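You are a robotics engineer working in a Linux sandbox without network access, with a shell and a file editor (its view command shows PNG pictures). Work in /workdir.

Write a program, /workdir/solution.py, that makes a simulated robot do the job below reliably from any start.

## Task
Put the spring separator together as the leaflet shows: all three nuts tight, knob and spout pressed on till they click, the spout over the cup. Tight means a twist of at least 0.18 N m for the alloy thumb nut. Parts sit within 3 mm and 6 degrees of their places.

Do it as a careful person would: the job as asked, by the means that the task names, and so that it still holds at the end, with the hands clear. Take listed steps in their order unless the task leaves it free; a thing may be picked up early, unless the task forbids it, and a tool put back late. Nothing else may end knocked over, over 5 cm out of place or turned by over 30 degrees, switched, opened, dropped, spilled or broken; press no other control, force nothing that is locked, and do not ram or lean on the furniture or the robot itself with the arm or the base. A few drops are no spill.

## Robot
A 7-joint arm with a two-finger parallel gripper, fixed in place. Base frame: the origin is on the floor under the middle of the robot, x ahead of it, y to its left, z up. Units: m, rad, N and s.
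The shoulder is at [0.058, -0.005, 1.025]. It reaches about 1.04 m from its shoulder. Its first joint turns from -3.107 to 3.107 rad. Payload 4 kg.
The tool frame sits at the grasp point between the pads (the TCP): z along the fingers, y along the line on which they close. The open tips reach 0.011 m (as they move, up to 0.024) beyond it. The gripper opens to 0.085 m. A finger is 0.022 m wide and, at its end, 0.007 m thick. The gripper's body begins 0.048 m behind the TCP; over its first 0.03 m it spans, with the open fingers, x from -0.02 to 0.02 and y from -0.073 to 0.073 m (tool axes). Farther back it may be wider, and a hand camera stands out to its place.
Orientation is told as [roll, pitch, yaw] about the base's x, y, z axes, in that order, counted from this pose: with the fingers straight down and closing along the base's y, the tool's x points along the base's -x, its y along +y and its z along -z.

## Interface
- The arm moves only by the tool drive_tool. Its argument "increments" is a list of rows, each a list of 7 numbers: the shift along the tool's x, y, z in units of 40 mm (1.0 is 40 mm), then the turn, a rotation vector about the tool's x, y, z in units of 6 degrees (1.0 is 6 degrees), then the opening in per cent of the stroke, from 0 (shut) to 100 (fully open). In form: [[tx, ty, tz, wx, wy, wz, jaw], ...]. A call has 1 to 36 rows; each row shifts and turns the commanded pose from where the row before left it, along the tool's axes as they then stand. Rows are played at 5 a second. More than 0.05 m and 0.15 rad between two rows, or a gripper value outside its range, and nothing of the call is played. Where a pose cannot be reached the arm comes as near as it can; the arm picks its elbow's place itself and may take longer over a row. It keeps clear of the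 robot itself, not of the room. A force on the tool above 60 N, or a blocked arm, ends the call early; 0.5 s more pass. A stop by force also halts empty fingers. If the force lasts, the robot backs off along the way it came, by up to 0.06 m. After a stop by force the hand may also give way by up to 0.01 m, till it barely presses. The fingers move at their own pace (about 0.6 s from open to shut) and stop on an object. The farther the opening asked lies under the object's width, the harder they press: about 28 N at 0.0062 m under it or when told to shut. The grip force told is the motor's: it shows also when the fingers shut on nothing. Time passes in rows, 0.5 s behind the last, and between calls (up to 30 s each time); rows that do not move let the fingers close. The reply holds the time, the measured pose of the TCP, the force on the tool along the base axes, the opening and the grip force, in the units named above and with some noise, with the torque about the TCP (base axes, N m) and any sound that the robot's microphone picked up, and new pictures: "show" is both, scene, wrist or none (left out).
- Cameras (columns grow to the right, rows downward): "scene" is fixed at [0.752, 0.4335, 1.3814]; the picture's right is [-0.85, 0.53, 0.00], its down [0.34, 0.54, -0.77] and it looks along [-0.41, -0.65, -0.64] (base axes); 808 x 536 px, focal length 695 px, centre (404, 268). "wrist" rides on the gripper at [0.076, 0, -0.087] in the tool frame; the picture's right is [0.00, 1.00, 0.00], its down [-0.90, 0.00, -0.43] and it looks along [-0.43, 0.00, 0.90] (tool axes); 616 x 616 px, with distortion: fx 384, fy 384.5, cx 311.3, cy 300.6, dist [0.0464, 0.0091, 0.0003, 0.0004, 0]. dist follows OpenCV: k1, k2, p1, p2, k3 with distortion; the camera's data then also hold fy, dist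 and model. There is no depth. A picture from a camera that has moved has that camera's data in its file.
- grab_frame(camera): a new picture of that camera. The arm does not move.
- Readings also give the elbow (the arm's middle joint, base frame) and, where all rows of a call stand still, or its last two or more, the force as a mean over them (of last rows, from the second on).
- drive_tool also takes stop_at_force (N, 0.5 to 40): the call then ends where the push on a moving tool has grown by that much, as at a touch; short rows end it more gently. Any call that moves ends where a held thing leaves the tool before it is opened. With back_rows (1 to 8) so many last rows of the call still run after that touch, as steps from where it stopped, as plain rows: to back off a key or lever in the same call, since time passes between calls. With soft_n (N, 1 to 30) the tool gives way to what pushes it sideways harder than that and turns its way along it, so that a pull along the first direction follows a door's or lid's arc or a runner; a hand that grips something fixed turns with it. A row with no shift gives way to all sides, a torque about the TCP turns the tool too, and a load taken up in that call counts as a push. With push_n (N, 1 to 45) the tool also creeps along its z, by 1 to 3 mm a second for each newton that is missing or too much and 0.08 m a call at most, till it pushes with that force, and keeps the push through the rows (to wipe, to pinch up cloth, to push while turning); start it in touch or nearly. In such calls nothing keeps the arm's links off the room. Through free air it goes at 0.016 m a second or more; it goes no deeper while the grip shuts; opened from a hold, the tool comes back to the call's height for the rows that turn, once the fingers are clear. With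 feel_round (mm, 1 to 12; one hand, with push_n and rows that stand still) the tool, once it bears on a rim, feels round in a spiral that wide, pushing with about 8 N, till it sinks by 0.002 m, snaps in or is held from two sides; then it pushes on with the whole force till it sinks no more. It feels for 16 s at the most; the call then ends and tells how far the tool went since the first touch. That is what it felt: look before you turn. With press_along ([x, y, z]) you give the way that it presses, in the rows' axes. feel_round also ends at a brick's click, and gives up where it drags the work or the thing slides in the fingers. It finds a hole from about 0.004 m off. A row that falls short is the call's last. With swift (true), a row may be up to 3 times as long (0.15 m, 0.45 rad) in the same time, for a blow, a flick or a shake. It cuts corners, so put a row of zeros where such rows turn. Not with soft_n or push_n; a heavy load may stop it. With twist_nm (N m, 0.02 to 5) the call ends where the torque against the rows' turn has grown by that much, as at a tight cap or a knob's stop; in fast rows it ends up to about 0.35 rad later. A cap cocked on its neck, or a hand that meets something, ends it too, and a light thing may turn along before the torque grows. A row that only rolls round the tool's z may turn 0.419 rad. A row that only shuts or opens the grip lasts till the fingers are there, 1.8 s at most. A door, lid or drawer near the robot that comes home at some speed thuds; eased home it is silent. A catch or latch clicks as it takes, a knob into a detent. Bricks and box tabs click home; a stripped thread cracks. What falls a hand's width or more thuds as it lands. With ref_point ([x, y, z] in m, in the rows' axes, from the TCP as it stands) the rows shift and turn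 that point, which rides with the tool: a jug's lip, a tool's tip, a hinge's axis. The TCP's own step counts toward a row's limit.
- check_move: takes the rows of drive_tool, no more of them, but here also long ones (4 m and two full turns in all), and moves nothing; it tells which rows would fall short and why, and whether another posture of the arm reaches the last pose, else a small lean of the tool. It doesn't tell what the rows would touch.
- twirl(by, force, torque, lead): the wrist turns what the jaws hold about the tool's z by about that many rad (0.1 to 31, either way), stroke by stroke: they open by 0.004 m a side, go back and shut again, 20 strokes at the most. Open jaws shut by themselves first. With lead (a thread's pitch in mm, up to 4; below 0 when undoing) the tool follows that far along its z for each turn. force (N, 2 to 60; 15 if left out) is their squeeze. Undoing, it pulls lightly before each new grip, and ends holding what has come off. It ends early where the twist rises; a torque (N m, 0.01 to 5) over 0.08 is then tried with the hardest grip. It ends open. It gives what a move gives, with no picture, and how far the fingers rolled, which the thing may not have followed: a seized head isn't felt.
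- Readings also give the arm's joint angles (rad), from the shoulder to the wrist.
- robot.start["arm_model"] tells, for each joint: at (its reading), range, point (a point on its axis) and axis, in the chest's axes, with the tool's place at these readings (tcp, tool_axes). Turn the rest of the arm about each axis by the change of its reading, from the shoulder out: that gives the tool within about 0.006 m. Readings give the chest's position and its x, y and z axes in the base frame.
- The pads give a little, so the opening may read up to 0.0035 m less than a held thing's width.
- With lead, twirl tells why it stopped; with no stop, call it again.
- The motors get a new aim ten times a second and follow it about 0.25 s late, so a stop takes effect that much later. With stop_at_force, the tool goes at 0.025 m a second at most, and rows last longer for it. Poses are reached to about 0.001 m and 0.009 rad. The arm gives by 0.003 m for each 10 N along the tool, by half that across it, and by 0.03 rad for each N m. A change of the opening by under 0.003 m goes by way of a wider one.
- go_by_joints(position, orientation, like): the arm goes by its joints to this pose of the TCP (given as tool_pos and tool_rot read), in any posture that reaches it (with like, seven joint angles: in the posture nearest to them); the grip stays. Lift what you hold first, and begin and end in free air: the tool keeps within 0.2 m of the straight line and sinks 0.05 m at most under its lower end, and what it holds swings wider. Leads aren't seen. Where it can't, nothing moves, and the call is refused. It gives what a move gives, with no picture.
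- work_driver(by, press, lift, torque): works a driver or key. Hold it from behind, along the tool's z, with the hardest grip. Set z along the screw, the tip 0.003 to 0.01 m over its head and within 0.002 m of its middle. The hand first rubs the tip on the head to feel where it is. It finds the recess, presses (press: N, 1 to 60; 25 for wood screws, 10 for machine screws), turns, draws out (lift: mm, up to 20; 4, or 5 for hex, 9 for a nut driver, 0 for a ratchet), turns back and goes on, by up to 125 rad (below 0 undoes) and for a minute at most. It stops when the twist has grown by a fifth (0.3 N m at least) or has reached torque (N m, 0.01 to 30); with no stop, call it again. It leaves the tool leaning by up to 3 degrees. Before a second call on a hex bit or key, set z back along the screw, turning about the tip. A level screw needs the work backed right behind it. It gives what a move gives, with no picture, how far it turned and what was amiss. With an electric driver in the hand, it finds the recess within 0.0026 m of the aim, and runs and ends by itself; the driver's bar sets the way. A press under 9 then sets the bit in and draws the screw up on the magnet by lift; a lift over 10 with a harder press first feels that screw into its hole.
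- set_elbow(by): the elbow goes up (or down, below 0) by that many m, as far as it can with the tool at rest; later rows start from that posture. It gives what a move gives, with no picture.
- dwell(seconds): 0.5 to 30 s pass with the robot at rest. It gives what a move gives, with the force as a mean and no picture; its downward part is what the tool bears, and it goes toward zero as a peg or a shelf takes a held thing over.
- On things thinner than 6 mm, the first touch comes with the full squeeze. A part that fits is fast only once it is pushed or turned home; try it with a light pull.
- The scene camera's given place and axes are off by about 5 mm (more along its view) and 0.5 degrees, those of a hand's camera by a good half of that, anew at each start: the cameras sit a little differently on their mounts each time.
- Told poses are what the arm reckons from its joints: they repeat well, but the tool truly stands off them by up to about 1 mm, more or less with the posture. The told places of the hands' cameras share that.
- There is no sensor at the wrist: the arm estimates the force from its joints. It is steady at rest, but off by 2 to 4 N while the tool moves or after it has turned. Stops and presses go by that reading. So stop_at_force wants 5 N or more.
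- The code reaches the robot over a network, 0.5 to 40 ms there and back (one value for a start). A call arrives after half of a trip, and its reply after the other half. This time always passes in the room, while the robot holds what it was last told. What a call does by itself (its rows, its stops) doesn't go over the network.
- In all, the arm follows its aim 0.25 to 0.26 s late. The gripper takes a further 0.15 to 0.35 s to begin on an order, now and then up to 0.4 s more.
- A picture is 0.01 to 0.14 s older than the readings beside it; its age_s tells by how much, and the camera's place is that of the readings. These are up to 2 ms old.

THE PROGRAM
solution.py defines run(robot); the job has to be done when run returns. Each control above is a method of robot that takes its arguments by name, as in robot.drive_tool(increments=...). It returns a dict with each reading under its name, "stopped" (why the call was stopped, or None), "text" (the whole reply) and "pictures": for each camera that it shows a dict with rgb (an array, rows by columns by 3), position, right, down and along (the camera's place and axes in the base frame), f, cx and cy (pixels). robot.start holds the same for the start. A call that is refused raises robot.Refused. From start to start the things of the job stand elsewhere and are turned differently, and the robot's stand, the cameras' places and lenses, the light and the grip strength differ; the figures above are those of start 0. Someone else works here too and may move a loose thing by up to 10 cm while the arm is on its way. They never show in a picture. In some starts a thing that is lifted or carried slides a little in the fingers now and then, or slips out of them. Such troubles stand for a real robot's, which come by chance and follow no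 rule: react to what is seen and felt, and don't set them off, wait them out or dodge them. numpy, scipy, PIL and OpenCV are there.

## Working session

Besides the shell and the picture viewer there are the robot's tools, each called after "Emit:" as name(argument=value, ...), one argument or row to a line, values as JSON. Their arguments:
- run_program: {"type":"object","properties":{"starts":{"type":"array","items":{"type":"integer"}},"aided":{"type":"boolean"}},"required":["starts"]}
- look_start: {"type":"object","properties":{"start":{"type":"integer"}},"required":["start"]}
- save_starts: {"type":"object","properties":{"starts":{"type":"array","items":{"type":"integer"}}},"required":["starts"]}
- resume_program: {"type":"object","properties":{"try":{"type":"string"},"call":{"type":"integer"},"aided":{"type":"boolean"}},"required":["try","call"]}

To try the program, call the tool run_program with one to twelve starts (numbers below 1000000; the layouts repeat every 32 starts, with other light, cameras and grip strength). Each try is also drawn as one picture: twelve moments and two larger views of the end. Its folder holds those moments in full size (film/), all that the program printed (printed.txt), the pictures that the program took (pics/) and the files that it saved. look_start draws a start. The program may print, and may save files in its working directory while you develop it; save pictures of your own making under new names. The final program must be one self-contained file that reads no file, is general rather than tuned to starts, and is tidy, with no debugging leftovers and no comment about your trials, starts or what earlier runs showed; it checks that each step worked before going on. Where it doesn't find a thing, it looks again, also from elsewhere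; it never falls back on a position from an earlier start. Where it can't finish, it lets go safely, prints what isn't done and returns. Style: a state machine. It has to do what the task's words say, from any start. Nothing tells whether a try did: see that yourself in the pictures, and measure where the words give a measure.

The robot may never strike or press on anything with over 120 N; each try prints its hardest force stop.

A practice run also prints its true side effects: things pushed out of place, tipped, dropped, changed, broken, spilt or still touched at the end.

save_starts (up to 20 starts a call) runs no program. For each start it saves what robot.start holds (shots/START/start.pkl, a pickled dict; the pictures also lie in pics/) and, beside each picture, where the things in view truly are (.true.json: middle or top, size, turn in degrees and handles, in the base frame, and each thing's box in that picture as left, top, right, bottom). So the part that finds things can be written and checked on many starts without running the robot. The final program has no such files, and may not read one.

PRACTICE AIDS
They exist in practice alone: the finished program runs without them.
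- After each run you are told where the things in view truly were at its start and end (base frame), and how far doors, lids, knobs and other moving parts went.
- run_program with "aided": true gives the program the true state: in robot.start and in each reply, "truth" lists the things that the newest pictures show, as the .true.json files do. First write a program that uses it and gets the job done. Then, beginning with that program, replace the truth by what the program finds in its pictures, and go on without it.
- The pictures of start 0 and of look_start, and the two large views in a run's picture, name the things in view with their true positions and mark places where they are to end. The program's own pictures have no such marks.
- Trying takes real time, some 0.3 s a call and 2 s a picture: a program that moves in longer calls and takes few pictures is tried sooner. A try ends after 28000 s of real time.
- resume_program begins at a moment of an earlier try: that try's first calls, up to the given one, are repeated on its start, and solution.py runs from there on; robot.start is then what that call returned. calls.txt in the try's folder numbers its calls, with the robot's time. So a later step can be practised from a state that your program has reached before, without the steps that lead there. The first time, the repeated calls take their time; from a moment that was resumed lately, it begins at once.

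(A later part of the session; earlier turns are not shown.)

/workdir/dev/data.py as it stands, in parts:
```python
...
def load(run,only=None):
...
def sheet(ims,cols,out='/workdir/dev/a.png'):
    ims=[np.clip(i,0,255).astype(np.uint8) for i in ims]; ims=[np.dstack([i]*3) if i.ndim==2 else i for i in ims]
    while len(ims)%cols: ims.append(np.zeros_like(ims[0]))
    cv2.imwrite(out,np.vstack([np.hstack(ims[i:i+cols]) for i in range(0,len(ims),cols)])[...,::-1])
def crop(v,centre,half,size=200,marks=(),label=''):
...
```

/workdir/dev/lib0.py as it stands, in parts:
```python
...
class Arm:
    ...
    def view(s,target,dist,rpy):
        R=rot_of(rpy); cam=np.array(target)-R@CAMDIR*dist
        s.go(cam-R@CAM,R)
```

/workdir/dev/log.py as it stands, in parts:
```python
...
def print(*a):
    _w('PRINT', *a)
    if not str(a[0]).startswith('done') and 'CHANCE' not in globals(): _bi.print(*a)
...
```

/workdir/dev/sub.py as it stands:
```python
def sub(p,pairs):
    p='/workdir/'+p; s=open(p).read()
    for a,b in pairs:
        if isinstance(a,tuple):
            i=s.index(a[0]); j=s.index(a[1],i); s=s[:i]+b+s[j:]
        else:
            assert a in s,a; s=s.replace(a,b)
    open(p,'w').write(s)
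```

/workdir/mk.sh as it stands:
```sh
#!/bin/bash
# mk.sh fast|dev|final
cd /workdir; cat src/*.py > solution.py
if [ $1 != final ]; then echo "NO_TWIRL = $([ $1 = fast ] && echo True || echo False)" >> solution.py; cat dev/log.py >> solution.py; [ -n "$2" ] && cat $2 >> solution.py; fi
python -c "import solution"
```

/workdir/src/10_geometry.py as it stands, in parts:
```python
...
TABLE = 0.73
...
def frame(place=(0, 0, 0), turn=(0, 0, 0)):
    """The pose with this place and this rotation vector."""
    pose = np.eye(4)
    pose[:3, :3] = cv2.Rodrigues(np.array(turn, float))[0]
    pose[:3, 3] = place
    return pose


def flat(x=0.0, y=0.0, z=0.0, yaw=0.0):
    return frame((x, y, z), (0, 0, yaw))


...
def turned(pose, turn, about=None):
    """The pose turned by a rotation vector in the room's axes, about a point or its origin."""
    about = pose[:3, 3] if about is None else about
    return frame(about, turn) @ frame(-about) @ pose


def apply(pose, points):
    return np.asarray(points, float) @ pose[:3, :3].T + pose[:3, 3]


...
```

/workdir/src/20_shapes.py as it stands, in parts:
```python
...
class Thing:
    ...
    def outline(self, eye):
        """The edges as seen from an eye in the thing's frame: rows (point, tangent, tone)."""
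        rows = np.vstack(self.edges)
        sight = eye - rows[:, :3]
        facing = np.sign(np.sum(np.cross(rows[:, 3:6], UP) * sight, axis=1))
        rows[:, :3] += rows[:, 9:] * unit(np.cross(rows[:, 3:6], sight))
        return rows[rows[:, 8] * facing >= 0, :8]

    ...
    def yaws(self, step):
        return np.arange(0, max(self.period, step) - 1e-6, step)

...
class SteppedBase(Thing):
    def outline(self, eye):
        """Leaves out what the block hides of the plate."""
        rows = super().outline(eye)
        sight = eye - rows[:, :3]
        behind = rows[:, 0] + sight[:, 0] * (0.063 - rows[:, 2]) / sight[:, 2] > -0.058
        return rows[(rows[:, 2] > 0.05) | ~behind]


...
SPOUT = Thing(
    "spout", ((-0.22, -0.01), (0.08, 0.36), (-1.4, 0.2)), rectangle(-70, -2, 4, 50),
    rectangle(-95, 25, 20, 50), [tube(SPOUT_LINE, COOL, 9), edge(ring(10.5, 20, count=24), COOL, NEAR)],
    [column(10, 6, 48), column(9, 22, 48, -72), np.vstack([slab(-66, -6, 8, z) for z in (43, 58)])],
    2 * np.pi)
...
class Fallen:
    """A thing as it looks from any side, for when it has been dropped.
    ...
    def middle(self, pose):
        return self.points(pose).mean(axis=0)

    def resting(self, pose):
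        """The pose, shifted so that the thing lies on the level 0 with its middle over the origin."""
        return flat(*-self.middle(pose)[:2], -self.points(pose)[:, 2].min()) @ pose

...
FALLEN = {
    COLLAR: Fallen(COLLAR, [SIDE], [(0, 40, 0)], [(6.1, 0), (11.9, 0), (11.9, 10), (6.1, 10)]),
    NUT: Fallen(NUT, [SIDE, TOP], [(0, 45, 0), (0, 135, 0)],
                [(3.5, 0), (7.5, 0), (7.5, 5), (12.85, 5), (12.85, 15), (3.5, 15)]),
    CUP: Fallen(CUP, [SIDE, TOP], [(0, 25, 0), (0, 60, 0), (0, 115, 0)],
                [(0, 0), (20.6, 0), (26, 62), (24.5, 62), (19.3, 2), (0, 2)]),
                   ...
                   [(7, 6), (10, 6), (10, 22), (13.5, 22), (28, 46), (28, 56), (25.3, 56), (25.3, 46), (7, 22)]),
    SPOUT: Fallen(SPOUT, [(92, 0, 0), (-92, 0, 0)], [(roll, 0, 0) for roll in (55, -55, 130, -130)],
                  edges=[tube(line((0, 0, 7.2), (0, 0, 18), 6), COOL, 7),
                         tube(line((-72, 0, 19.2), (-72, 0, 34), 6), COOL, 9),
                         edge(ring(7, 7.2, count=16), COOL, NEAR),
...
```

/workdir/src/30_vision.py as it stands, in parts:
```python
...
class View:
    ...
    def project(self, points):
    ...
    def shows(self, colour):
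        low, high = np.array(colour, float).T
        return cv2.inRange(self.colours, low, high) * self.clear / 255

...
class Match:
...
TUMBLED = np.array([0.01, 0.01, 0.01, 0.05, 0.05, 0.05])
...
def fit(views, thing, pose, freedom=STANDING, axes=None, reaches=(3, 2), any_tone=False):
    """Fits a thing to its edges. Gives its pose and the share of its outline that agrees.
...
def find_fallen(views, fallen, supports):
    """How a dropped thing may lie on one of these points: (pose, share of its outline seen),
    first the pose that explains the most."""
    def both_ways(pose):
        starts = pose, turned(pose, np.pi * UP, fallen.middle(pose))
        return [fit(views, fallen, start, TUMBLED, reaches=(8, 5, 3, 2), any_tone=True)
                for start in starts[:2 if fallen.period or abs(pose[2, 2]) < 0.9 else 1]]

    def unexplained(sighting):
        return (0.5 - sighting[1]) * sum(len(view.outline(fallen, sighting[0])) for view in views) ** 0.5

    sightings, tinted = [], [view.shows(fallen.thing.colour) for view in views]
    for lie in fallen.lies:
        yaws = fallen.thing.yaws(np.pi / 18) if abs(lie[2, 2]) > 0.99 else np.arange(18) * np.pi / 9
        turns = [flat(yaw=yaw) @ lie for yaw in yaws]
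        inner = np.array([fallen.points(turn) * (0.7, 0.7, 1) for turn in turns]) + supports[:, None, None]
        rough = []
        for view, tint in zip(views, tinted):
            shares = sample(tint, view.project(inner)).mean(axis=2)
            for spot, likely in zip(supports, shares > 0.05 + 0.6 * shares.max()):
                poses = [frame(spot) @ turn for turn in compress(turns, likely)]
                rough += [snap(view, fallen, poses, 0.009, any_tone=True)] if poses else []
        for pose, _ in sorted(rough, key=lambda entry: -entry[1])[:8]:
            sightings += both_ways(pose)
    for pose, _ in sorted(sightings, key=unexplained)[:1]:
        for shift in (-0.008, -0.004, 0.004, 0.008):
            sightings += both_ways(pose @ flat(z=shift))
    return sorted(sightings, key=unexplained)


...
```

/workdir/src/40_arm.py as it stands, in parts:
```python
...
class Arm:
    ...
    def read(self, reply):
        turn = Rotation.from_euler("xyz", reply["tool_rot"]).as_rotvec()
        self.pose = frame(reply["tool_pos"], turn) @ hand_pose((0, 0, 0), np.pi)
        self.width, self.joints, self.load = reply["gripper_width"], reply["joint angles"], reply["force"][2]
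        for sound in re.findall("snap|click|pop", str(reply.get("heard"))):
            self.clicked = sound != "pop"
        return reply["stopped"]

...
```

```bash
cd /workdir && cat dev/t19.py && cat > /tmp/e.py <<'EOF'
exec(open('dev/sub.py').read())
sub('src/30_vision.py', [("""        for shift in (-0.008, -0.004, 0.004, 0.008):
            sightings += both_ways(pose @ flat(z=shift))
""", """        sightings += both_ways(turned(pose, np.pi * pose[:3, 2], fallen.middle(pose)))
        for shift in (-0.008, -0.004, 0.004, 0.008):
            sightings += both_ways(pose @ flat(z=shift))
""")])
EOF
python /tmp/e.py && ./mk.sh dev && cd dev && python t19.py 021_start28 199 spout 0.716 -0.153; grep -n "FALLEN\|LOOK" ../runs/021_start13/trace.txt | tail -60 | head -40 | cut -c1-170
```

```text
exec(open('data.py').read())
def test(run,first,spot,z=TABLE):
    vs=load('/workdir/runs/'+run,lambda i,l: first<=i<first+3)
    th=[s.thing for s in STEPS if s.thing.name==spot[0]][0]
    sup=level_grid(spot[1:],0.075,0.015,z).reshape(-1,3); t=time.time()
    r=find_fallen(vs,FALLEN[th],sup); print(round(time.time()-t),[((FALLEN[th].middle(p)*1000).round(),round(np.degrees(tilt_of(p))),round(q,2)) for p,q in r[:3]])
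    return [crop(v,(*spot[1:],0.75),0.08,300,[(v.project(apply(r[0][0],v.outline(FALLEN[th],r[0][0])[:,:3])),(0,255,0))]) for v in vs]
if __name__=='__main__':
    a=sys.argv[1:]; ims=[]
    while a: ims+=test(a[0],int(a[1]),(a[2],float(a[3]),float(a[4]))); a=a[5:]
    sheet(ims,3)
13 [(array([ 715., -149.,  751.]), 54, np.float64(0.82)), (array([ 715., -149.,  751.]), 54, np.float64(0.82)), (array([ 715., -149.,  751.]), 54, np.float64(0.82))]
471:362 LOOK 104 real 1693
478:365 LOOK 105 real 1697 [0.654, 0.143, 0.753] yaw -4.0 tilt 23 z [0.717, 0.79] in tool [-24.4   5.3 182.2]
480:367 LOOK 106 real 1701 [0.654, 0.143, 0.753] yaw -4.0 tilt 23 z [0.717, 0.79] in tool [  3.7 -24.6 180.9]
482:369 LOOK 107 real 1704 [0.654, 0.143, 0.753] yaw -4.0 tilt 23 z [0.717, 0.79] in tool [ 22.5  10.4 181.1]
483:   FALLEN 18s [652 140 757] t14 q0.56 | [649 162 758] t5 q0.51 | [650 147 757] t6 q0.49
488:373 LOOK 108 real 1737
490:375 LOOK 109 real 1739
492:377 LOOK 110 real 1742
493:   FALLEN 48s [572 549 741] t6 q0.34 | [573 551 748] t6 q0.32 | [577 549 741] t7 q0.31
498:381 LOOK 111 real 1807
500:383 LOOK 112 real 1809
502:385 LOOK 113 real 1812
503:   FALLEN 55s [660 550 756] t5 q0.31 | [592 551 765] t8 q0.30 | [653 550 756] t18 q0.30
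508:389 LOOK 114 real 1885
510:391 LOOK 115 real 1888
512:393 LOOK 116 real 1891
513:   FALLEN 70s [705 548 744] t9 q0.35 | [698 548 745] t9 q0.34 | [693 549 754] t8 q0.33
519:398 LOOK 117 real 1979
521:400 LOOK 118 real 1982
523:402 LOOK 119 real 1985
524:   FALLEN 30s [277  74 760] t9 q0.25 | [284  13 777] t7 q0.22 | [257  78 739] t77 q0.22
529:406 LOOK 120 real 2032
531:408 LOOK 121 real 2036
533:410 LOOK 122 real 2040
534:   FALLEN 74s [821 545 745] t14 q0.24 | [818 545 757] t10 q0.23 | [869 569 758] t5 q0.23
540:415 LOOK 123 real 2131
542:417 LOOK 124 real 2135
544:419 LOOK 125 real 2137
545:   FALLEN 18s [851 388 863] t3 q0.39 | [849 391 856] t5 q0.34 | [841 371 838] t2 q0.33
550:423 LOOK 126 real 2166
552:425 LOOK 127 real 2169
554:427 LOOK 128 real 2171
555:   FALLEN 27s [825  87 827] t36 q0.44 | [813 199 780] t134 q0.42 | [828  87 836] t32 q0.42
559:430 LOOK 129 real 2209
561:432 LOOK 130 real 2211
563:434 LOOK 131 real 2214
564:   FALLEN 33s [229  -3 753] t3 q0.25 | [253  -6 759] t2 q0.24 | [257  -8 770] t3 q0.24
569:438 LOOK 132 real 2261
571:440 LOOK 133 real 2264
573:442 LOOK 134 real 2267
```

```bash
cd /workdir/dev && python t19.py 021_start13 105 spout 0.654 0.143
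```

```text
16 [(array([650., 148., 756.]), 7, np.float64(0.55)), (array([650., 148., 757.]), 7, np.float64(0.53)), (array([649., 144., 758.]), 5, np.float64(0.53))]
```

View /workdir/dev/a.png

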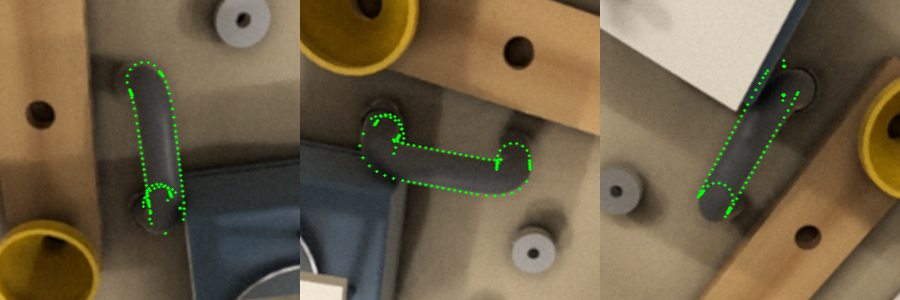

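```bash
cd /workdir && cat > /tmp/e.py <<'EOF'
exec(open('dev/sub.py').read())
sub('src/20_shapes.py', [("""    SPOUT: Fallen(SPOUT, [(92, 0, 0), (-92, 0, 0)], [(roll, 0, 0) for roll in (55, -55, 130, -130)],
""", """    SPOUT: Fallen(SPOUT, [(92, 0, 0), (-92, 0, 0)],
                  [(20, -10, 0), (-20, -10, 0)] + [(roll, 0, 0) for roll in (55, -55, 130, -130)],
""")])
EOF
python /tmp/e.py && ./mk.sh dev && cd dev && python t19.py 021_start13 105 spout 0.654 0.143  021_start28 199 spout 0.716 -0.153
```

```text
20 [(array([650., 148., 756.]), 7, np.float64(0.55)), (array([650., 148., 757.]), 7, np.float64(0.53)), (array([649., 144., 758.]), 5, np.float64(0.53))]
16 [(array([ 715., -149.,  751.]), 54, np.float64(0.82)), (array([ 715., -149.,  751.]), 54, np.float64(0.82)), (array([ 715., -149.,  751.]), 54, np.float64(0.82))]
```

```bash
cd /workdir/dev && cat > t20.py <<'EOF'
exec(open('data.py').read())
vs=load('/workdir/runs/021_start13',lambda i,l: 105<=i<108)
F=FALLEN[SPOUT]; res=[]
for yaw in (-4,176):
  for roll in (-20,0,20):
    for pitch in (-22,-10,0,10,22):
        p=flat(0.654,0.143,TABLE,np.radians(yaw))@F.resting(frame(turn=np.radians((roll,pitch,0))))
        p,q=fit(vs,F,p,TUMBLED,reaches=(8,5,3,2),any_tone=True)
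        res.append((q,yaw,roll,pitch,p))
res.sort(key=lambda r:-r[0])
for q,yaw,roll,pitch,p in res[:6]: print(round(q,2),yaw,roll,pitch,(F.middle(p)*1000).round(),np.degrees(Rotation.from_matrix(p[:3,:3]).as_euler('xyz')).round())
p=res[0][4]
sheet([crop(v,(0.654,0.143,0.75),0.08,300,[(v.project(apply(p,v.outline(F,p)[:,:3])),(0,255,0))]) for v in vs],3)
EOF
python t20.py
```

```text
0.25 176 -20 10 [655. 143. 774.] [-20.   4. 179.]
0.23 176 20 10 [659. 141. 761.] [ 37.  -3. 174.]
0.23 -4 20 10 [655. 143. 781.] [20.  9. -1.]
0.21 176 0 22 [651. 142. 774.] [ -9.  25. 175.]
0.21 176 -20 0 [656. 144. 765.] [ -23.   -5. -179.]
0.21 -4 20 22 [651. 143. 779.] [19.  5. -1.]
```

View /workdir/dev/a.png

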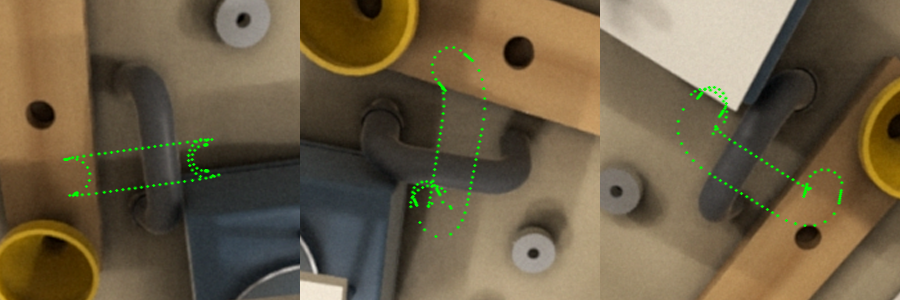

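```bash
cd /workdir/dev && sed -i 's/for yaw in (-4,176)/for yaw in (86,-94)/' t20.py && python t20.py
```

```text
0.64 86 -20 0 [653. 146. 758.] [-20.  -9.  90.]
0.62 86 -20 -10 [653. 146. 758.] [-20.  -9.  90.]
0.61 -94 20 10 [653. 139. 758.] [ 20.   6. -91.]
0.6 -94 20 -10 [653. 139. 758.] [ 20.   6. -91.]
0.59 -94 20 0 [653. 139. 758.] [ 20.   6. -91.]
0.54 86 -20 -22 [653. 146. 758.] [-20.  -9.  90.]
```

View /workdir/dev/a.png

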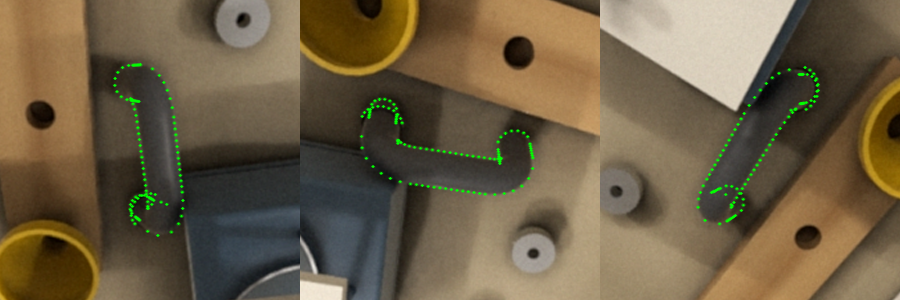

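```bash
cd /workdir && cat > /tmp/e.py <<'EOF'
exec(open('dev/sub.py').read())
sub('src/30_vision.py', [("""        yaws = fallen.thing.yaws(np.pi / 18) if abs(lie[2, 2]) > 0.99 else np.arange(18) * np.pi / 9
""", """        yaws = fallen.thing.yaws(step) if abs(lie[2, 2]) > 0.99 else np.arange(0, 6.2, step)
"""), ("""    sightings, tinted = [], [view.shows(fallen.thing.colour) for view in views]
""", """    sightings, tinted = [], [view.shows(fallen.thing.colour) for view in views]
    step = np.pi / (18 if fallen.period else 9)
""")])
EOF
python /tmp/e.py && ./mk.sh dev && cd dev && python t19.py 021_start13 105 spout 0.654 0.143  021_start28 199 spout 0.716 -0.153
```

```text
26 [(array([653., 139., 757.]), 20, np.float64(0.65)), (array([653., 146., 758.]), 22, np.float64(0.63)), (array([653., 146., 759.]), 22, np.float64(0.62))]
20 [(array([ 715., -149.,  751.]), 54, np.float64(0.83)), (array([ 715., -149.,  751.]), 54, np.float64(0.82)), (array([ 715., -149.,  751.]), 54, np.float64(0.82))]
```

Emit:
run_program(
  starts=[64,67,70,73,76,79,82,85,88,91,94,97],
  aided=true,
)

```text
start 64: the program ran to its end; ended at 1066 s after 370 calls; force stops 0; side effects: none; picture: runs/022_start64/film.png
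truly, at the start (base frame, m): brass collar middle [0.393, -0.021, 0.735], turned 81.0 degrees; orange rotor middle [0.51, 0.029, 0.74], turned -111.0 degrees; clear drum middle [0.587, -0.05, 0.762], turned 49.0 degrees; white drum cover middle [0.245, -0.378, 0.742], turned 45.0 degrees; yellow inlet funnel middle [0.484, -0.4, 0.761], turned 32.0 degrees; red catch cup middle [0.677, -0.145, 0.761], turned 79.0 degrees; alloy thumb nut middle [0.37, -0.137, 0.737], turned 55.0 degrees; alloy thumb nut middle [0.367, -0.217, 0.737], turned 74.0 degrees; alloy thumb nut middle [0.224, -0.171, 0.737], turned -50.0 degrees; grey outlet spout middle [0.39, -0.459, 0.765], turned -58.0 degrees; black speed knob middle [0.322, -0.268, 0.739], turned 121.0 degrees
truly, at the end (base frame, m): orange rotor middle [0.548, -0.209, 0.812], turned -45.0 degrees; clear drum middle [0.547, -0.209, 0.824], turned 47.0 degrees; white drum cover middle [0.548, -0.208, 0.869], turned -135.0 degrees; yellow inlet funnel middle [0.56, -0.219, 0.89], turned 47.0 degrees; red catch cup middle [0.48, -0.141, 0.773], turned -29.0 degrees; alloy thumb nut middle [0.59, -0.166, 0.87], turned 63.0 degrees; alloy thumb nut middle [0.548, -0.209, 0.83], turned 75.0 degrees; alloy thumb nut middle [0.505, -0.251, 0.87], turned -111.0 degrees; grey outlet spout middle [0.506, -0.166, 0.88], turned -135.0 degrees; black speed knob middle [0.44, -0.175, 0.752], turned -180.0 degrees; blue separator base middle [0.521, -0.182, 0.803], turned -135.0 degrees; spring separator leaflet middle [0.697, -0.483, 0.863], turned -130.0 degrees; funnel and spout holder middle [0.425, -0.437, 0.739], turned -148.0 degrees
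grasp: the nut is not between the fingers
The separator is put together.

start 67: the program ran to its end; ended at 1214 s after 425 calls; force stops 0; side effects: none; picture: runs/022_start67/film.png
truly, at the start (base frame, m): brass collar middle [0.432, 0.278, 0.735], turned -25.0 degrees; orange rotor middle [0.478, 0.407, 0.74], turned -173.0 degrees; clear drum middle [0.608, 0.402, 0.762], turned -116.0 degrees; white drum cover middle [0.634, 0.007, 0.742], turned 80.0 degrees; yellow inlet funnel middle [0.736, 0.095, 0.761], turned 90.0 degrees; red catch cup middle [0.77, 0.43, 0.761], turned -129.0 degrees; alloy thumb nut middle [0.749, 0.179, 0.737], turned 112.0 degrees; alloy thumb nut middle [0.491, 0.004, 0.737], turned 44.0 degrees; alloy thumb nut middle [0.41, 0.101, 0.737], turned 33.0 degrees; grey outlet spout middle [0.737, -0.016, 0.765], turned 0.0 degrees; black speed knob middle [0.475, -0.073, 0.739], turned 50.0 degrees; blue separator base middle [0.597, 0.24, 0.803], turned -90.0 degrees
truly, at the end (base frame, m): orange rotor middle [0.635, 0.241, 0.812], turned -90.0 degrees; clear drum middle [0.635, 0.241, 0.824], turned -114.0 degrees; white drum cover middle [0.635, 0.24, 0.869], turned -90.0 degrees; yellow inlet funnel middle [0.651, 0.241, 0.89], turned 91.0 degrees; red catch cup middle [0.539, 0.24, 0.773], turned -137.0 degrees; alloy thumb nut middle [0.635, 0.24, 0.83], turned 106.0 degrees; alloy thumb nut middle [0.635, 0.18, 0.87], turned -3.0 degrees; alloy thumb nut middle [0.635, 0.3, 0.87], turned 38.0 degrees; grey outlet spout middle [0.576, 0.24, 0.879], turned -90.0 degrees; black speed knob middle [0.535, 0.187, 0.752], turned 124.0 degrees; blue separator base middle [0.597, 0.24,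 0.803], turned -90.0 degrees; spring separator leaflet middle [0.938, 0.146, 0.863], turned -77.0 degrees; funnel and spout holder middle [0.737, 0.025, 0.739], turned -90.0 degrees
inspect: the cup is not on its seat
locate: the cup is not to be seen
The separator is put together.

start 70: the program ran to its end; ended at 1003 s after 334 calls; force stops 0; side effects: none; picture: runs/022_start70/film.png
truly, at the start (base frame, m): brass collar middle [0.581, 0.248, 0.735], turned -80.0 degrees; orange rotor middle [0.482, 0.216, 0.74], turned -61.0 degrees; clear drum middle [0.485, 0.364, 0.762], turned -157.0 degrees; white drum cover middle [0.529, -0.189, 0.742], turned -174.0 degrees; yellow inlet funnel middle [0.786, 0.033, 0.761], turned 90.0 degrees; red catch cup middle [0.595, 0.394, 0.761], turned 94.0 degrees; alloy thumb nut middle [0.708, 0.283, 0.737], turned 77.0 degrees; alloy thumb nut middle [0.716, -0.178, 0.737], turned 117.0 degrees; alloy thumb nut middle [0.521, 0.033, 0.737], turned 17.0 degrees; grey outlet spout middle [0.786, -0.078, 0.765], turned 0.0 degrees; black speed knob middle [0.589, -0.011, 0.739], turned -90.0 degrees; blue separator base middle [0.647, 0.14, 0.803], turned -90.0 degrees
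truly, at the end (base frame, m): orange rotor middle [0.685, 0.141, 0.812], turned 1.0 degrees; clear drum middle [0.686, 0.14, 0.824], turned -157.0 degrees; white drum cover middle [0.686, 0.14, 0.869], turned -90.0 degrees; yellow inlet funnel middle [0.701, 0.14, 0.89], turned 105.0 degrees; red catch cup middle [0.591, 0.141, 0.773], turned 79.0 degrees; alloy thumb nut middle [0.685, 0.14, 0.83], turned 77.0 degrees; alloy thumb nut middle [0.685, 0.08, 0.87], turned 88.0 degrees; alloy thumb nut middle [0.685, 0.2, 0.87], turned 25.0 degrees; grey outlet spout middle [0.627, 0.14, 0.88], turned -90.0 degrees; black speed knob middle [0.585, 0.087, 0.752], turned -30.0 degrees; blue separator base middle [0.648, 0.14, 0.803], turned -90.0 degrees; spring separator leaflet middle [0.986, 0.138, 0.863], turned -73.0 degrees; funnel and spout holder middle [0.786, -0.037, 0.739], turned -90.0 degrees
The separator is put together.

start 73: the program ran to its end; ended at 1005 s after 336 calls; force stops 0; side effects: none; picture: runs/022_start73/film.png
truly, at the start (base frame, m): brass collar middle [0.517, 0.43, 0.735], turned -30.0 degrees; orange rotor middle [0.423, 0.486, 0.74], turned -137.0 degrees; clear drum middle [0.634, 0.482, 0.762], turned -8.0 degrees; white drum cover middle [0.561, 0.089, 0.742], turned -100.0 degrees; yellow inlet funnel middle [0.721, 0.162, 0.761], turned 99.0 degrees; red catch cup middle [0.534, 0.522, 0.761], turned -138.0 degrees; alloy thumb nut middle [0.4, 0.115, 0.737], turned -88.0 degrees; alloy thumb nut middle [0.652, -0.073, 0.737], turned 118.0 degrees; alloy thumb nut middle [0.437, 0.194, 0.737], turned 160.0 degrees; grey outlet spout middle [0.738, 0.053, 0.765], turned 9.0 degrees; black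 speed knob middle [0.46, 0.265, 0.739], turned 16.0 degrees; blue separator base middle [0.597, 0.29, 0.803], turned -90.0 degrees
truly, at the end (base frame, m): orange rotor middle [0.636, 0.291, 0.812], turned -90.0 degrees; clear drum middle [0.637, 0.291, 0.824], turned -68.0 degrees; white drum cover middle [0.635, 0.291, 0.869], turned -90.0 degrees; yellow inlet funnel middle [0.651, 0.291, 0.89], turned 113.0 degrees; red catch cup middle [0.541, 0.291, 0.773], turned -168.0 degrees; alloy thumb nut middle [0.635, 0.351, 0.87], turned -77.0 degrees; alloy thumb nut middle [0.635, 0.231, 0.87], turned 67.0 degrees; alloy thumb nut middle [0.635, 0.291, 0.83], turned 161.0 degrees; grey outlet spout middle [0.576, 0.29, 0.88], turned -90.0 degrees; black speed knob middle [0.535, 0.238, 0.752], turned 45.0 degrees; blue separator base middle [0.598, 0.291, 0.803], turned -90.0 degrees; spring separator leaflet middle [0.916, 0.294, 0.863], turned -83.0 degrees; funnel and spout holder middle [0.731, 0.093, 0.739], turned -81.0 degrees
The separator is put together.

start 76: the program ran to its end; ended at 1060 s after 362 calls; force stops 0; side effects: none; picture: runs/022_start76/film.png
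truly, at the start (base frame, m): brass collar middle [0.561, 0.351, 0.735], turned -46.0 degrees; orange rotor middle [0.464, 0.444, 0.74], turned -110.0 degrees; clear drum middle [0.679, 0.442, 0.762], turned 52.0 degrees; white drum cover middle [0.466, 0.052, 0.742], turned -87.0 degrees; yellow inlet funnel middle [0.726, 0.194, 0.761], turned 88.0 degrees; red catch cup middle [0.685, 0.319, 0.761], turned 95.0 degrees; alloy thumb nut middle [0.408, 0.292, 0.737], turned 114.0 degrees; alloy thumb nut middle [0.379, 0.227, 0.737], turned 9.0 degrees; alloy thumb nut middle [0.682, 0.257, 0.737], turned -110.0 degrees; grey outlet spout middle [0.721, 0.083, 0.765], turned -2.0 degrees; black speed knob middle [0.593, -0.034, 0.739], turned 152.0 degrees; blue separator base middle [0.547, 0.24, 0.803], turned -90.0 degrees
truly, at the end (base frame, m): orange rotor middle [0.585, 0.24, 0.812], turned -90.0 degrees; clear drum middle [0.585, 0.24, 0.824], turned 36.0 degrees; white drum cover middle [0.585, 0.24, 0.869], turned -90.0 degrees; yellow inlet funnel middle [0.601, 0.24, 0.89], turned 103.0 degrees; red catch cup middle [0.491, 0.241, 0.773], turned 94.0 degrees; alloy thumb nut middle [0.585, 0.24, 0.83], turned 99.0 degrees; alloy thumb nut middle [0.585, 0.3, 0.87], turned -2.0 degrees; alloy thumb nut middle [0.585, 0.18, 0.87], turned -40.0 degrees; grey outlet spout middle [0.526, 0.24, 0.879], turned -89.0 degrees; black speed knob middle [0.485, 0.187, 0.752], turned -148.0 degrees; blue separator base middle [0.547, 0.24, 0.803], turned -90.0 degrees; funnel and spout holder middle [0.723, 0.124, 0.739], turned -92.0 degrees; spring separator leaflet middle [0.884, 0.169, 0.863], turned -86.0 degrees
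grasp: the collar is not between the fingers
The separator is put together.

start 79: the program ran to its end; ended at 1177 s after 425 calls; force stops 0; side effects: none; picture: runs/022_start79/film.png
truly, at the start (base frame, m): brass collar middle [0.481, 0.226, 0.735], turned 150.0 degrees; orange rotor middle [0.575, 0.418, 0.74], turned 137.0 degrees; clear drum middle [0.747, 0.341, 0.762], turned 94.0 degrees; white drum cover middle [0.611, 0.01, 0.742], turned -98.0 degrees; yellow inlet funnel middle [0.776, 0.003, 0.761], turned 89.0 degrees; red catch cup middle [0.83, 0.164, 0.761], turned 73.0 degrees; alloy thumb nut middle [0.693, -0.177, 0.737], turned -130.0 degrees; alloy thumb nut middle [0.494, 0.044, 0.737], turned -20.0 degrees; alloy thumb nut middle [0.455, 0.376, 0.737], turned 92.0 degrees; grey outlet spout middle [0.774, -0.108, 0.765], turned -1.0 degrees; black speed knob middle [0.635, -0.153, 0.739], turned -99.0 degrees; blue separator base middle [0.647, 0.19, 0.803], turned -90.0 degrees; funnel and spout holder middle [0.775, -0.067, 0.739], turned -91.0 degrees
truly, at the end (base frame, m): orange rotor middle [0.686, 0.191, 0.812], turned -180.0 degrees; clear drum middle [0.684, 0.19, 0.824], turned 78.0 degrees; white drum cover middle [0.685, 0.19, 0.869], turned -90.0 degrees; yellow inlet funnel middle [0.701, 0.191, 0.89], turned 97.0 degrees; red catch cup middle [0.591, 0.19, 0.773], turned 89.0 degrees; alloy thumb nut middle [0.685, 0.13, 0.87], turned -164.0 degrees; alloy thumb nut middle [0.685, 0.19, 0.83], turned 11.0 degrees; alloy thumb nut middle [0.685, 0.25, 0.87], turned 56.0 degrees; grey outlet spout middle [0.626, 0.19, 0.88], turned -90.0 degrees; black speed knob middle [0.585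, 0.137, 0.752], turned -24.0 degrees; blue separator base middle [0.647, 0.19, 0.803], turned -90.0 degrees; spring separator leaflet middle [0.979, 0.233, 0.863], turned -89.0 degrees; funnel and spout holder middle [0.775, -0.068, 0.739], turned -91.0 degrees
inspect: the funnel is not on its seat
locate: the funnel is not to be seen
The separator is put together.

start 82: the program ran to its end; ended at 1035 s after 340 calls; force stops 0; side effects: none; picture: runs/022_start82/film.png
truly, at the start (base frame, m): brass collar middle [0.452, 0.104, 0.735], turned -74.0 degrees; orange rotor middle [0.389, 0.412, 0.74], turned -42.0 degrees; clear drum middle [0.485, 0.507, 0.762], turned 140.0 degrees; white drum cover middle [0.675, 0.125, 0.742], turned 133.0 degrees; yellow inlet funnel middle [0.743, 0.232, 0.761], turned 168.0 degrees; red catch cup middle [0.361, 0.293, 0.761], turned 101.0 degrees; alloy thumb nut middle [0.8, 0.081, 0.737], turned 106.0 degrees; alloy thumb nut middle [0.528, 0.047, 0.737], turned 8.0 degrees; alloy thumb nut middle [0.611, 0.418, 0.737], turned 67.0 degrees; grey outlet spout middle [0.852, 0.209, 0.765], turned 78.0 degrees; black speed knob middle [0.5, 0.132, 0.739], turned 134.0 degrees; blue separator base middle [0.571, 0.274, 0.803], turned -45.0 degrees
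truly, at the end (base frame, m): orange rotor middle [0.598, 0.301, 0.812], turned -134.0 degrees; clear drum middle [0.598, 0.3, 0.824], turned 94.0 degrees; white drum cover middle [0.597, 0.301, 0.869], turned -45.0 degrees; yellow inlet funnel middle [0.609, 0.313, 0.89], turned -177.0 degrees; red catch cup middle [0.531, 0.234, 0.773], turned 86.0 degrees; alloy thumb nut middle [0.64, 0.258, 0.87], turned 73.0 degrees; alloy thumb nut middle [0.555, 0.343, 0.87], turned 10.0 degrees; alloy thumb nut middle [0.597, 0.3, 0.83], turned 36.0 degrees; grey outlet spout middle [0.556, 0.259, 0.879], turned -45.0 degrees; black speed knob middle [0.564, 0.192, 0.752], turned 43.0 degrees; blue separator base middle [0.571, 0.274, 0.803], turned -45.0 degrees; spring separator leaflet middle [0.821, 0.52, 0.863], turned -37.0 degrees; funnel and spout holder middle [0.812, 0.217, 0.739], turned -12.0 degrees
The separator is put together.

start 85: the program ran to its end; ended at 1271 s after 365 calls; force stops 0; side effects: none; picture: runs/022_start85/film.png
truly, at the start (base frame, m): brass collar middle [0.625, 0.408, 0.735], turned 83.0 degrees; orange rotor middle [0.442, 0.408, 0.74], turned 174.0 degrees; clear drum middle [0.435, 0.147, 0.762], turned 9.0 degrees; white drum cover middle [0.508, -0.117, 0.742], turned -22.0 degrees; yellow inlet funnel middle [0.731, 0.098, 0.761], turned 91.0 degrees; red catch cup middle [0.738, 0.21, 0.761], turned 163.0 degrees; alloy thumb nut middle [0.642, -0.097, 0.737], turned 33.0 degrees; alloy thumb nut middle [0.416, 0.236, 0.737], turned -16.0 degrees; alloy thumb nut middle [0.501, -0.005, 0.737], turned -162.0 degrees; grey outlet spout middle [0.732, -0.013, 0.765], turned 1.0 degrees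; black speed knob middle [0.586, 0.039, 0.739], turned -69.0 degrees; red barrel tray middle [0.715, -0.455, 0.735], turned -90.0 degrees; funnel and spout holder middle [0.732, 0.028, 0.739], turned -89.0 degrees
truly, at the end (base frame, m): clear drum middle [0.636, 0.241, 0.824], turned 24.0 degrees; white drum cover middle [0.634, 0.241, 0.869], turned -90.0 degrees; yellow inlet funnel middle [0.651, 0.24, 0.89], turned 91.0 degrees; red catch cup middle [0.539, 0.24, 0.773], turned 163.0 degrees; alloy thumb nut middle [0.635, 0.181, 0.87], turned 0.0 degrees; alloy thumb nut middle [0.635, 0.241, 0.83], turned -52.0 degrees; alloy thumb nut middle [0.635, 0.301, 0.87], turned -145.0 degrees; grey outlet spout middle [0.575, 0.24, 0.879], turned -90.0 degrees; black speed knob middle [0.535, 0.187, 0.752], turned -6.0 degrees; blue separator base middle [0.597, 0.241, 0.803], turned -90.0 degrees; spring separator leaflet middle [0.943, 0.193, 0.863], turned -108.0 degrees; funnel and spout holder middle [0.732, 0.028, 0.739], turned -89.0 degrees
grasp: the nut is not between the fingers
The separator is put together.

start 88: the program ran to its end; ended at 2055 s after 767 calls; force stops 0; side effects: none; picture: runs/022_start88/film.png
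truly, at the start (base frame, m): brass collar middle [0.499, -0.015, 0.735], turned -123.0 degrees; orange rotor middle [0.608, 0.38, 0.74], turned 98.0 degrees; clear drum middle [0.361, 0.257, 0.762], turned 59.0 degrees; white drum cover middle [0.421, -0.203, 0.742], turned 120.0 degrees; yellow inlet funnel middle [0.591, -0.019, 0.761], turned 123.0 degrees; red catch cup middle [0.702, 0.333, 0.761], turned -48.0 degrees; alloy thumb nut middle [0.381, 0.068, 0.737], turned 179.0 degrees; alloy thumb nut middle [0.572, 0.297, 0.737], turned 147.0 degrees; alloy thumb nut middle [0.359, -0.007, 0.737], turned 66.0 degrees; grey outlet spout middle [0.652, -0.112, 0.765], turned 33.0 degrees; black speed knob middle [0.582, -0.217, 0.739], turned -166.0 degrees
truly, at the end (base frame, m): orange rotor middle [0.586, 0.14, 0.812], turned -180.0 degrees; clear drum middle [0.585, 0.141, 0.824], turned 59.0 degrees; white drum cover middle [0.585, 0.14, 0.869], turned -90.0 degrees; yellow inlet funnel middle [0.591, -0.019, 0.761], turned 123.0 degrees; alloy thumb nut middle [0.585, 0.14, 0.83], turned -165.0 degrees; alloy thumb nut middle [0.585, 0.2, 0.87], turned -156.0 degrees; alloy thumb nut middle [0.585, 0.08, 0.87], turned 27.0 degrees; grey outlet spout middle [0.652, -0.112, 0.765], turned 33.0 degrees; blue separator base middle [0.547, 0.14, 0.803], turned -90.0 degrees
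carry: the part slipped out of the fingers
grasp: the cover is not between the fingers
carry: the part slipped out of the fingers
set_down: the part slipped out of the fingers
examine: the cup is not to be found
examine: the cup is not to be found
examine: the cup is not to be found
Not done: cup in its ring, knob on its peg, spout in the cover, funnel in the cover

start 91: the program ran to its end; ended at 973 s after 313 calls; force stops 0; side effects: none; picture: runs/022_start91/film.png
truly, at the start (base frame, m): brass collar middle [0.396, 0.352, 0.735], turned -55.0 degrees; orange rotor middle [0.393, 0.45, 0.74], turned 158.0 degrees; clear drum middle [0.58, 0.385, 0.762], turned 105.0 degrees; white drum cover middle [0.565, 0.045, 0.742], turned -106.0 degrees; yellow inlet funnel middle [0.683, 0.083, 0.761], turned 97.0 degrees; red catch cup middle [0.681, 0.384, 0.761], turned -113.0 degrees; alloy thumb nut middle [0.553, -0.1, 0.737], turned 21.0 degrees; alloy thumb nut middle [0.694, 0.236, 0.737], turned -114.0 degrees; alloy thumb nut middle [0.418, 0.235, 0.737], turned 172.0 degrees; grey outlet spout middle [0.697, -0.027, 0.765], turned 7.0 degrees; black speed knob middle [0.366, 0.28, 0.739], turned -10.0 degrees; blue separator base middle [0.547, 0.24, 0.803], turned -90.0 degrees
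truly, at the end (base frame, m): orange rotor middle [0.585, 0.24, 0.812], turned -180.0 degrees; clear drum middle [0.586, 0.241, 0.824], turned 106.0 degrees; white drum cover middle [0.585, 0.24, 0.869], turned -90.0 degrees; yellow inlet funnel middle [0.601, 0.24, 0.89], turned 112.0 degrees; red catch cup middle [0.49, 0.24, 0.773], turned -129.0 degrees; alloy thumb nut middle [0.585, 0.18, 0.87], turned -8.0 degrees; alloy thumb nut middle [0.585, 0.24, 0.83], turned -99.0 degrees; alloy thumb nut middle [0.585, 0.3, 0.87], turned 140.0 degrees; grey outlet spout middle [0.526, 0.24, 0.879], turned -90.0 degrees; black speed knob middle [0.485, 0.187, 0.752], turned 5.0 degrees; blue separator base middle [0.547, 0.24, 0.803], turned -90.0 degrees; spring separator leaflet middle [0.884, 0.164, 0.863], turned -84.0 degrees; funnel and spout holder middle [0.692, 0.014, 0.739], turned -83.0 degrees
The separator is put together.

start 94: the program ran to its end; ended at 1106 s after 380 calls; force stops 0; side effects: none; picture: runs/022_start94/film.png
truly, at the start (base frame, m): brass collar middle [0.546, 0.291, 0.735], turned 84.0 degrees; orange rotor middle [0.48, 0.371, 0.74], turned -158.0 degrees; clear drum middle [0.685, 0.293, 0.762], turned -13.0 degrees; white drum cover middle [0.605, -0.042, 0.742], turned -17.0 degrees; yellow inlet funnel middle [0.792, 0.047, 0.761], turned 110.0 degrees; red catch cup middle [0.821, 0.253, 0.761], turned -14.0 degrees; alloy thumb nut middle [0.541, -0.178, 0.737], turned -23.0 degrees; alloy thumb nut middle [0.474, 0.069, 0.737], turned 166.0 degrees; alloy thumb nut middle [0.481, 0.172, 0.737], turned 131.0 degrees; grey outlet spout middle [0.829, -0.057, 0.765], turned 20.0 degrees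; black speed knob middle [0.663, -0.17, 0.739], turned 102.0 degrees
truly, at the end (base frame, m): orange rotor middle [0.685, 0.14, 0.812], turned -90.0 degrees; clear drum middle [0.686, 0.14, 0.824], turned 2.0 degrees; white drum cover middle [0.686, 0.14, 0.869], turned -90.0 degrees; yellow inlet funnel middle [0.702, 0.14, 0.89], turned 124.0 degrees; red catch cup middle [0.591, 0.14, 0.773], turned -3.0 degrees; alloy thumb nut middle [0.685, 0.08, 0.87], turned -71.0 degrees; alloy thumb nut middle [0.685, 0.2, 0.87], turned 154.0 degrees; alloy thumb nut middle [0.685, 0.14, 0.83], turned 146.0 degrees; grey outlet spout middle [0.627, 0.14, 0.879], turned -90.0 degrees; black speed knob middle [0.585, 0.087, 0.752], turned 176.0 degrees; blue separator base middle [0.648, 0.14, 0.803], turned -90.0 degrees; funnel and spout holder middle [0.815, -0.019, 0.739], turned -70.0 degrees; spring separator leaflet middle [0.988, 0.086, 0.863], turned -90.0 degrees
grasp: the rotor is not between the fingers
carry: the part slipped out of the fingers
The separator is put together.

start 97: the program ran to its end; ended at 1071 s after 358 calls; force stops 0; side effects: none; picture: runs/022_start97/film.png
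truly, at the start (base frame, m): brass collar middle [0.411, 0.381, 0.735], turned -31.0 degrees; orange rotor middle [0.37, 0.197, 0.74], turned 43.0 degrees; clear drum middle [0.445, 0.468, 0.762], turned 177.0 degrees; white drum cover middle [0.498, -0.066, 0.742], turned -97.0 degrees; yellow inlet funnel middle [0.685, 0.11, 0.761], turned 90.0 degrees; red catch cup middle [0.659, 0.422, 0.761], turned 132.0 degrees; alloy thumb nut middle [0.535, 0.392, 0.737], turned 6.0 degrees; alloy thumb nut middle [0.695, 0.211, 0.737], turned -55.0 degrees; alloy thumb nut middle [0.758, -0.043, 0.737], turned -79.0 degrees; grey outlet spout middle [0.685, -0.001, 0.765], turned 0.0 degrees; black speed knob middle [0.378, 0.09, 0.739], turned 109.0 degrees; blue separator base middle [0.547, 0.24, 0.803], turned -90.0 degrees
truly, at the end (base frame, m): orange rotor middle [0.585, 0.241, 0.812], turned 90.0 degrees; clear drum middle [0.585, 0.241, 0.824], turned 177.0 degrees; white drum cover middle [0.585, 0.24, 0.869], turned -90.0 degrees; yellow inlet funnel middle [0.601, 0.24, 0.89], turned 120.0 degrees; red catch cup middle [0.491, 0.241, 0.773], turned 117.0 degrees; alloy thumb nut middle [0.585, 0.3, 0.87], turned -22.0 degrees; alloy thumb nut middle [0.585, 0.24, 0.83], turned -69.0 degrees; alloy thumb nut middle [0.585, 0.18, 0.87], turned -129.0 degrees; grey outlet spout middle [0.526, 0.241, 0.879], turned -90.0 degrees; black speed knob middle [0.485, 0.187, 0.752], turned 110.0 degrees; blue separator base middle [0.548, 0.24, 0.803], turned -90.0 degrees; spring separator leaflet middle [0.836, 0.276, 0.863], turned -92.0 degrees; funnel and spout holder middle [0.685, 0.04, 0.739], turned -90.0 degrees
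locate: the collar is not where it was
The separator is put together.
```

```bash
cd /workdir && grep -n "PRINT\|^== " runs/022_start88/trace.txt | sed -n '55,110p' | cut -c1-120; cat runs/022_start88/printed.txt | tail -5
```

```text
331:== release cover on the posts call 252
334:== inspect cover on the posts call 254
338:PRINT done: cover on the posts
339:== locate nut on the left post call 256
340:== examine nut on the left post call 256
352:== grasp nut on the left post call 266
361:== carry nut on the left post call 274
368:== insert nut on the left post call 279
373:== run_down nut on the left post call 282
382:== release nut on the left post call 290
385:== inspect nut on the left post call 292
389:PRINT done: nut on the left post
390:== locate nut on the right post call 294
391:== examine nut on the right post call 294
403:== grasp nut on the right post call 304
410:== carry nut on the right post call 310
417:== insert nut on the right post call 315
421:== tighten nut on the right post call 317
430:== release nut on the right post call 325
433:== inspect nut on the right post call 327
437:PRINT done: nut on the right post
438:== regrip left post nut tight call 329
443:== tighten left post nut tight call 333
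446:== release left post nut tight call 335
449:== inspect left post nut tight call 337
453:PRINT done: left post nut tight
454:== locate cup in its ring call 339
458:== grasp cup in its ring call 342
467:== carry cup in its ring call 349
469:PRINT carry: the part slipped out of the fingers
470:== recover cup in its ring call 350
473:== survey cup in its ring call 352
500:== locate cup in its ring call 375
501:== examine cup in its ring call 375
514:== grasp cup in its ring call 386
520:== set_down cup in its ring call 391
527:== locate cup in its ring call 397
528:== examine cup in its ring call 397
541:== grasp cup in its ring call 408
548:== set_down cup in its ring call 414
550:PRINT set_down: the part slipped out of the fingers
551:== recover cup in its ring call 415
554:== survey cup in its ring call 417
572:== locate cup in its ring call 433
573:== examine cup in its ring call 433
582:== examine cup in its ring call 440
592:== examine cup in its ring call 448
602:== examine cup in its ring call 456
612:== examine cup in its ring call 464
622:== examine cup in its ring call 472
632:== examine cup in its ring call 480
642:== examine cup in its ring call 488
652:== examine cup in its ring call 496
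662:== examine cup in its ring call 504
672:== examine cup in its ring call 512
682:== examine cup in its ring call 520
set_down: the part slipped out of the fingers
examine: the cup is not to be found
examine: the cup is not to be found
examine: the cup is not to be found
Not done: cup in its ring, knob on its peg, spout in the cover, funnel in the cover
```

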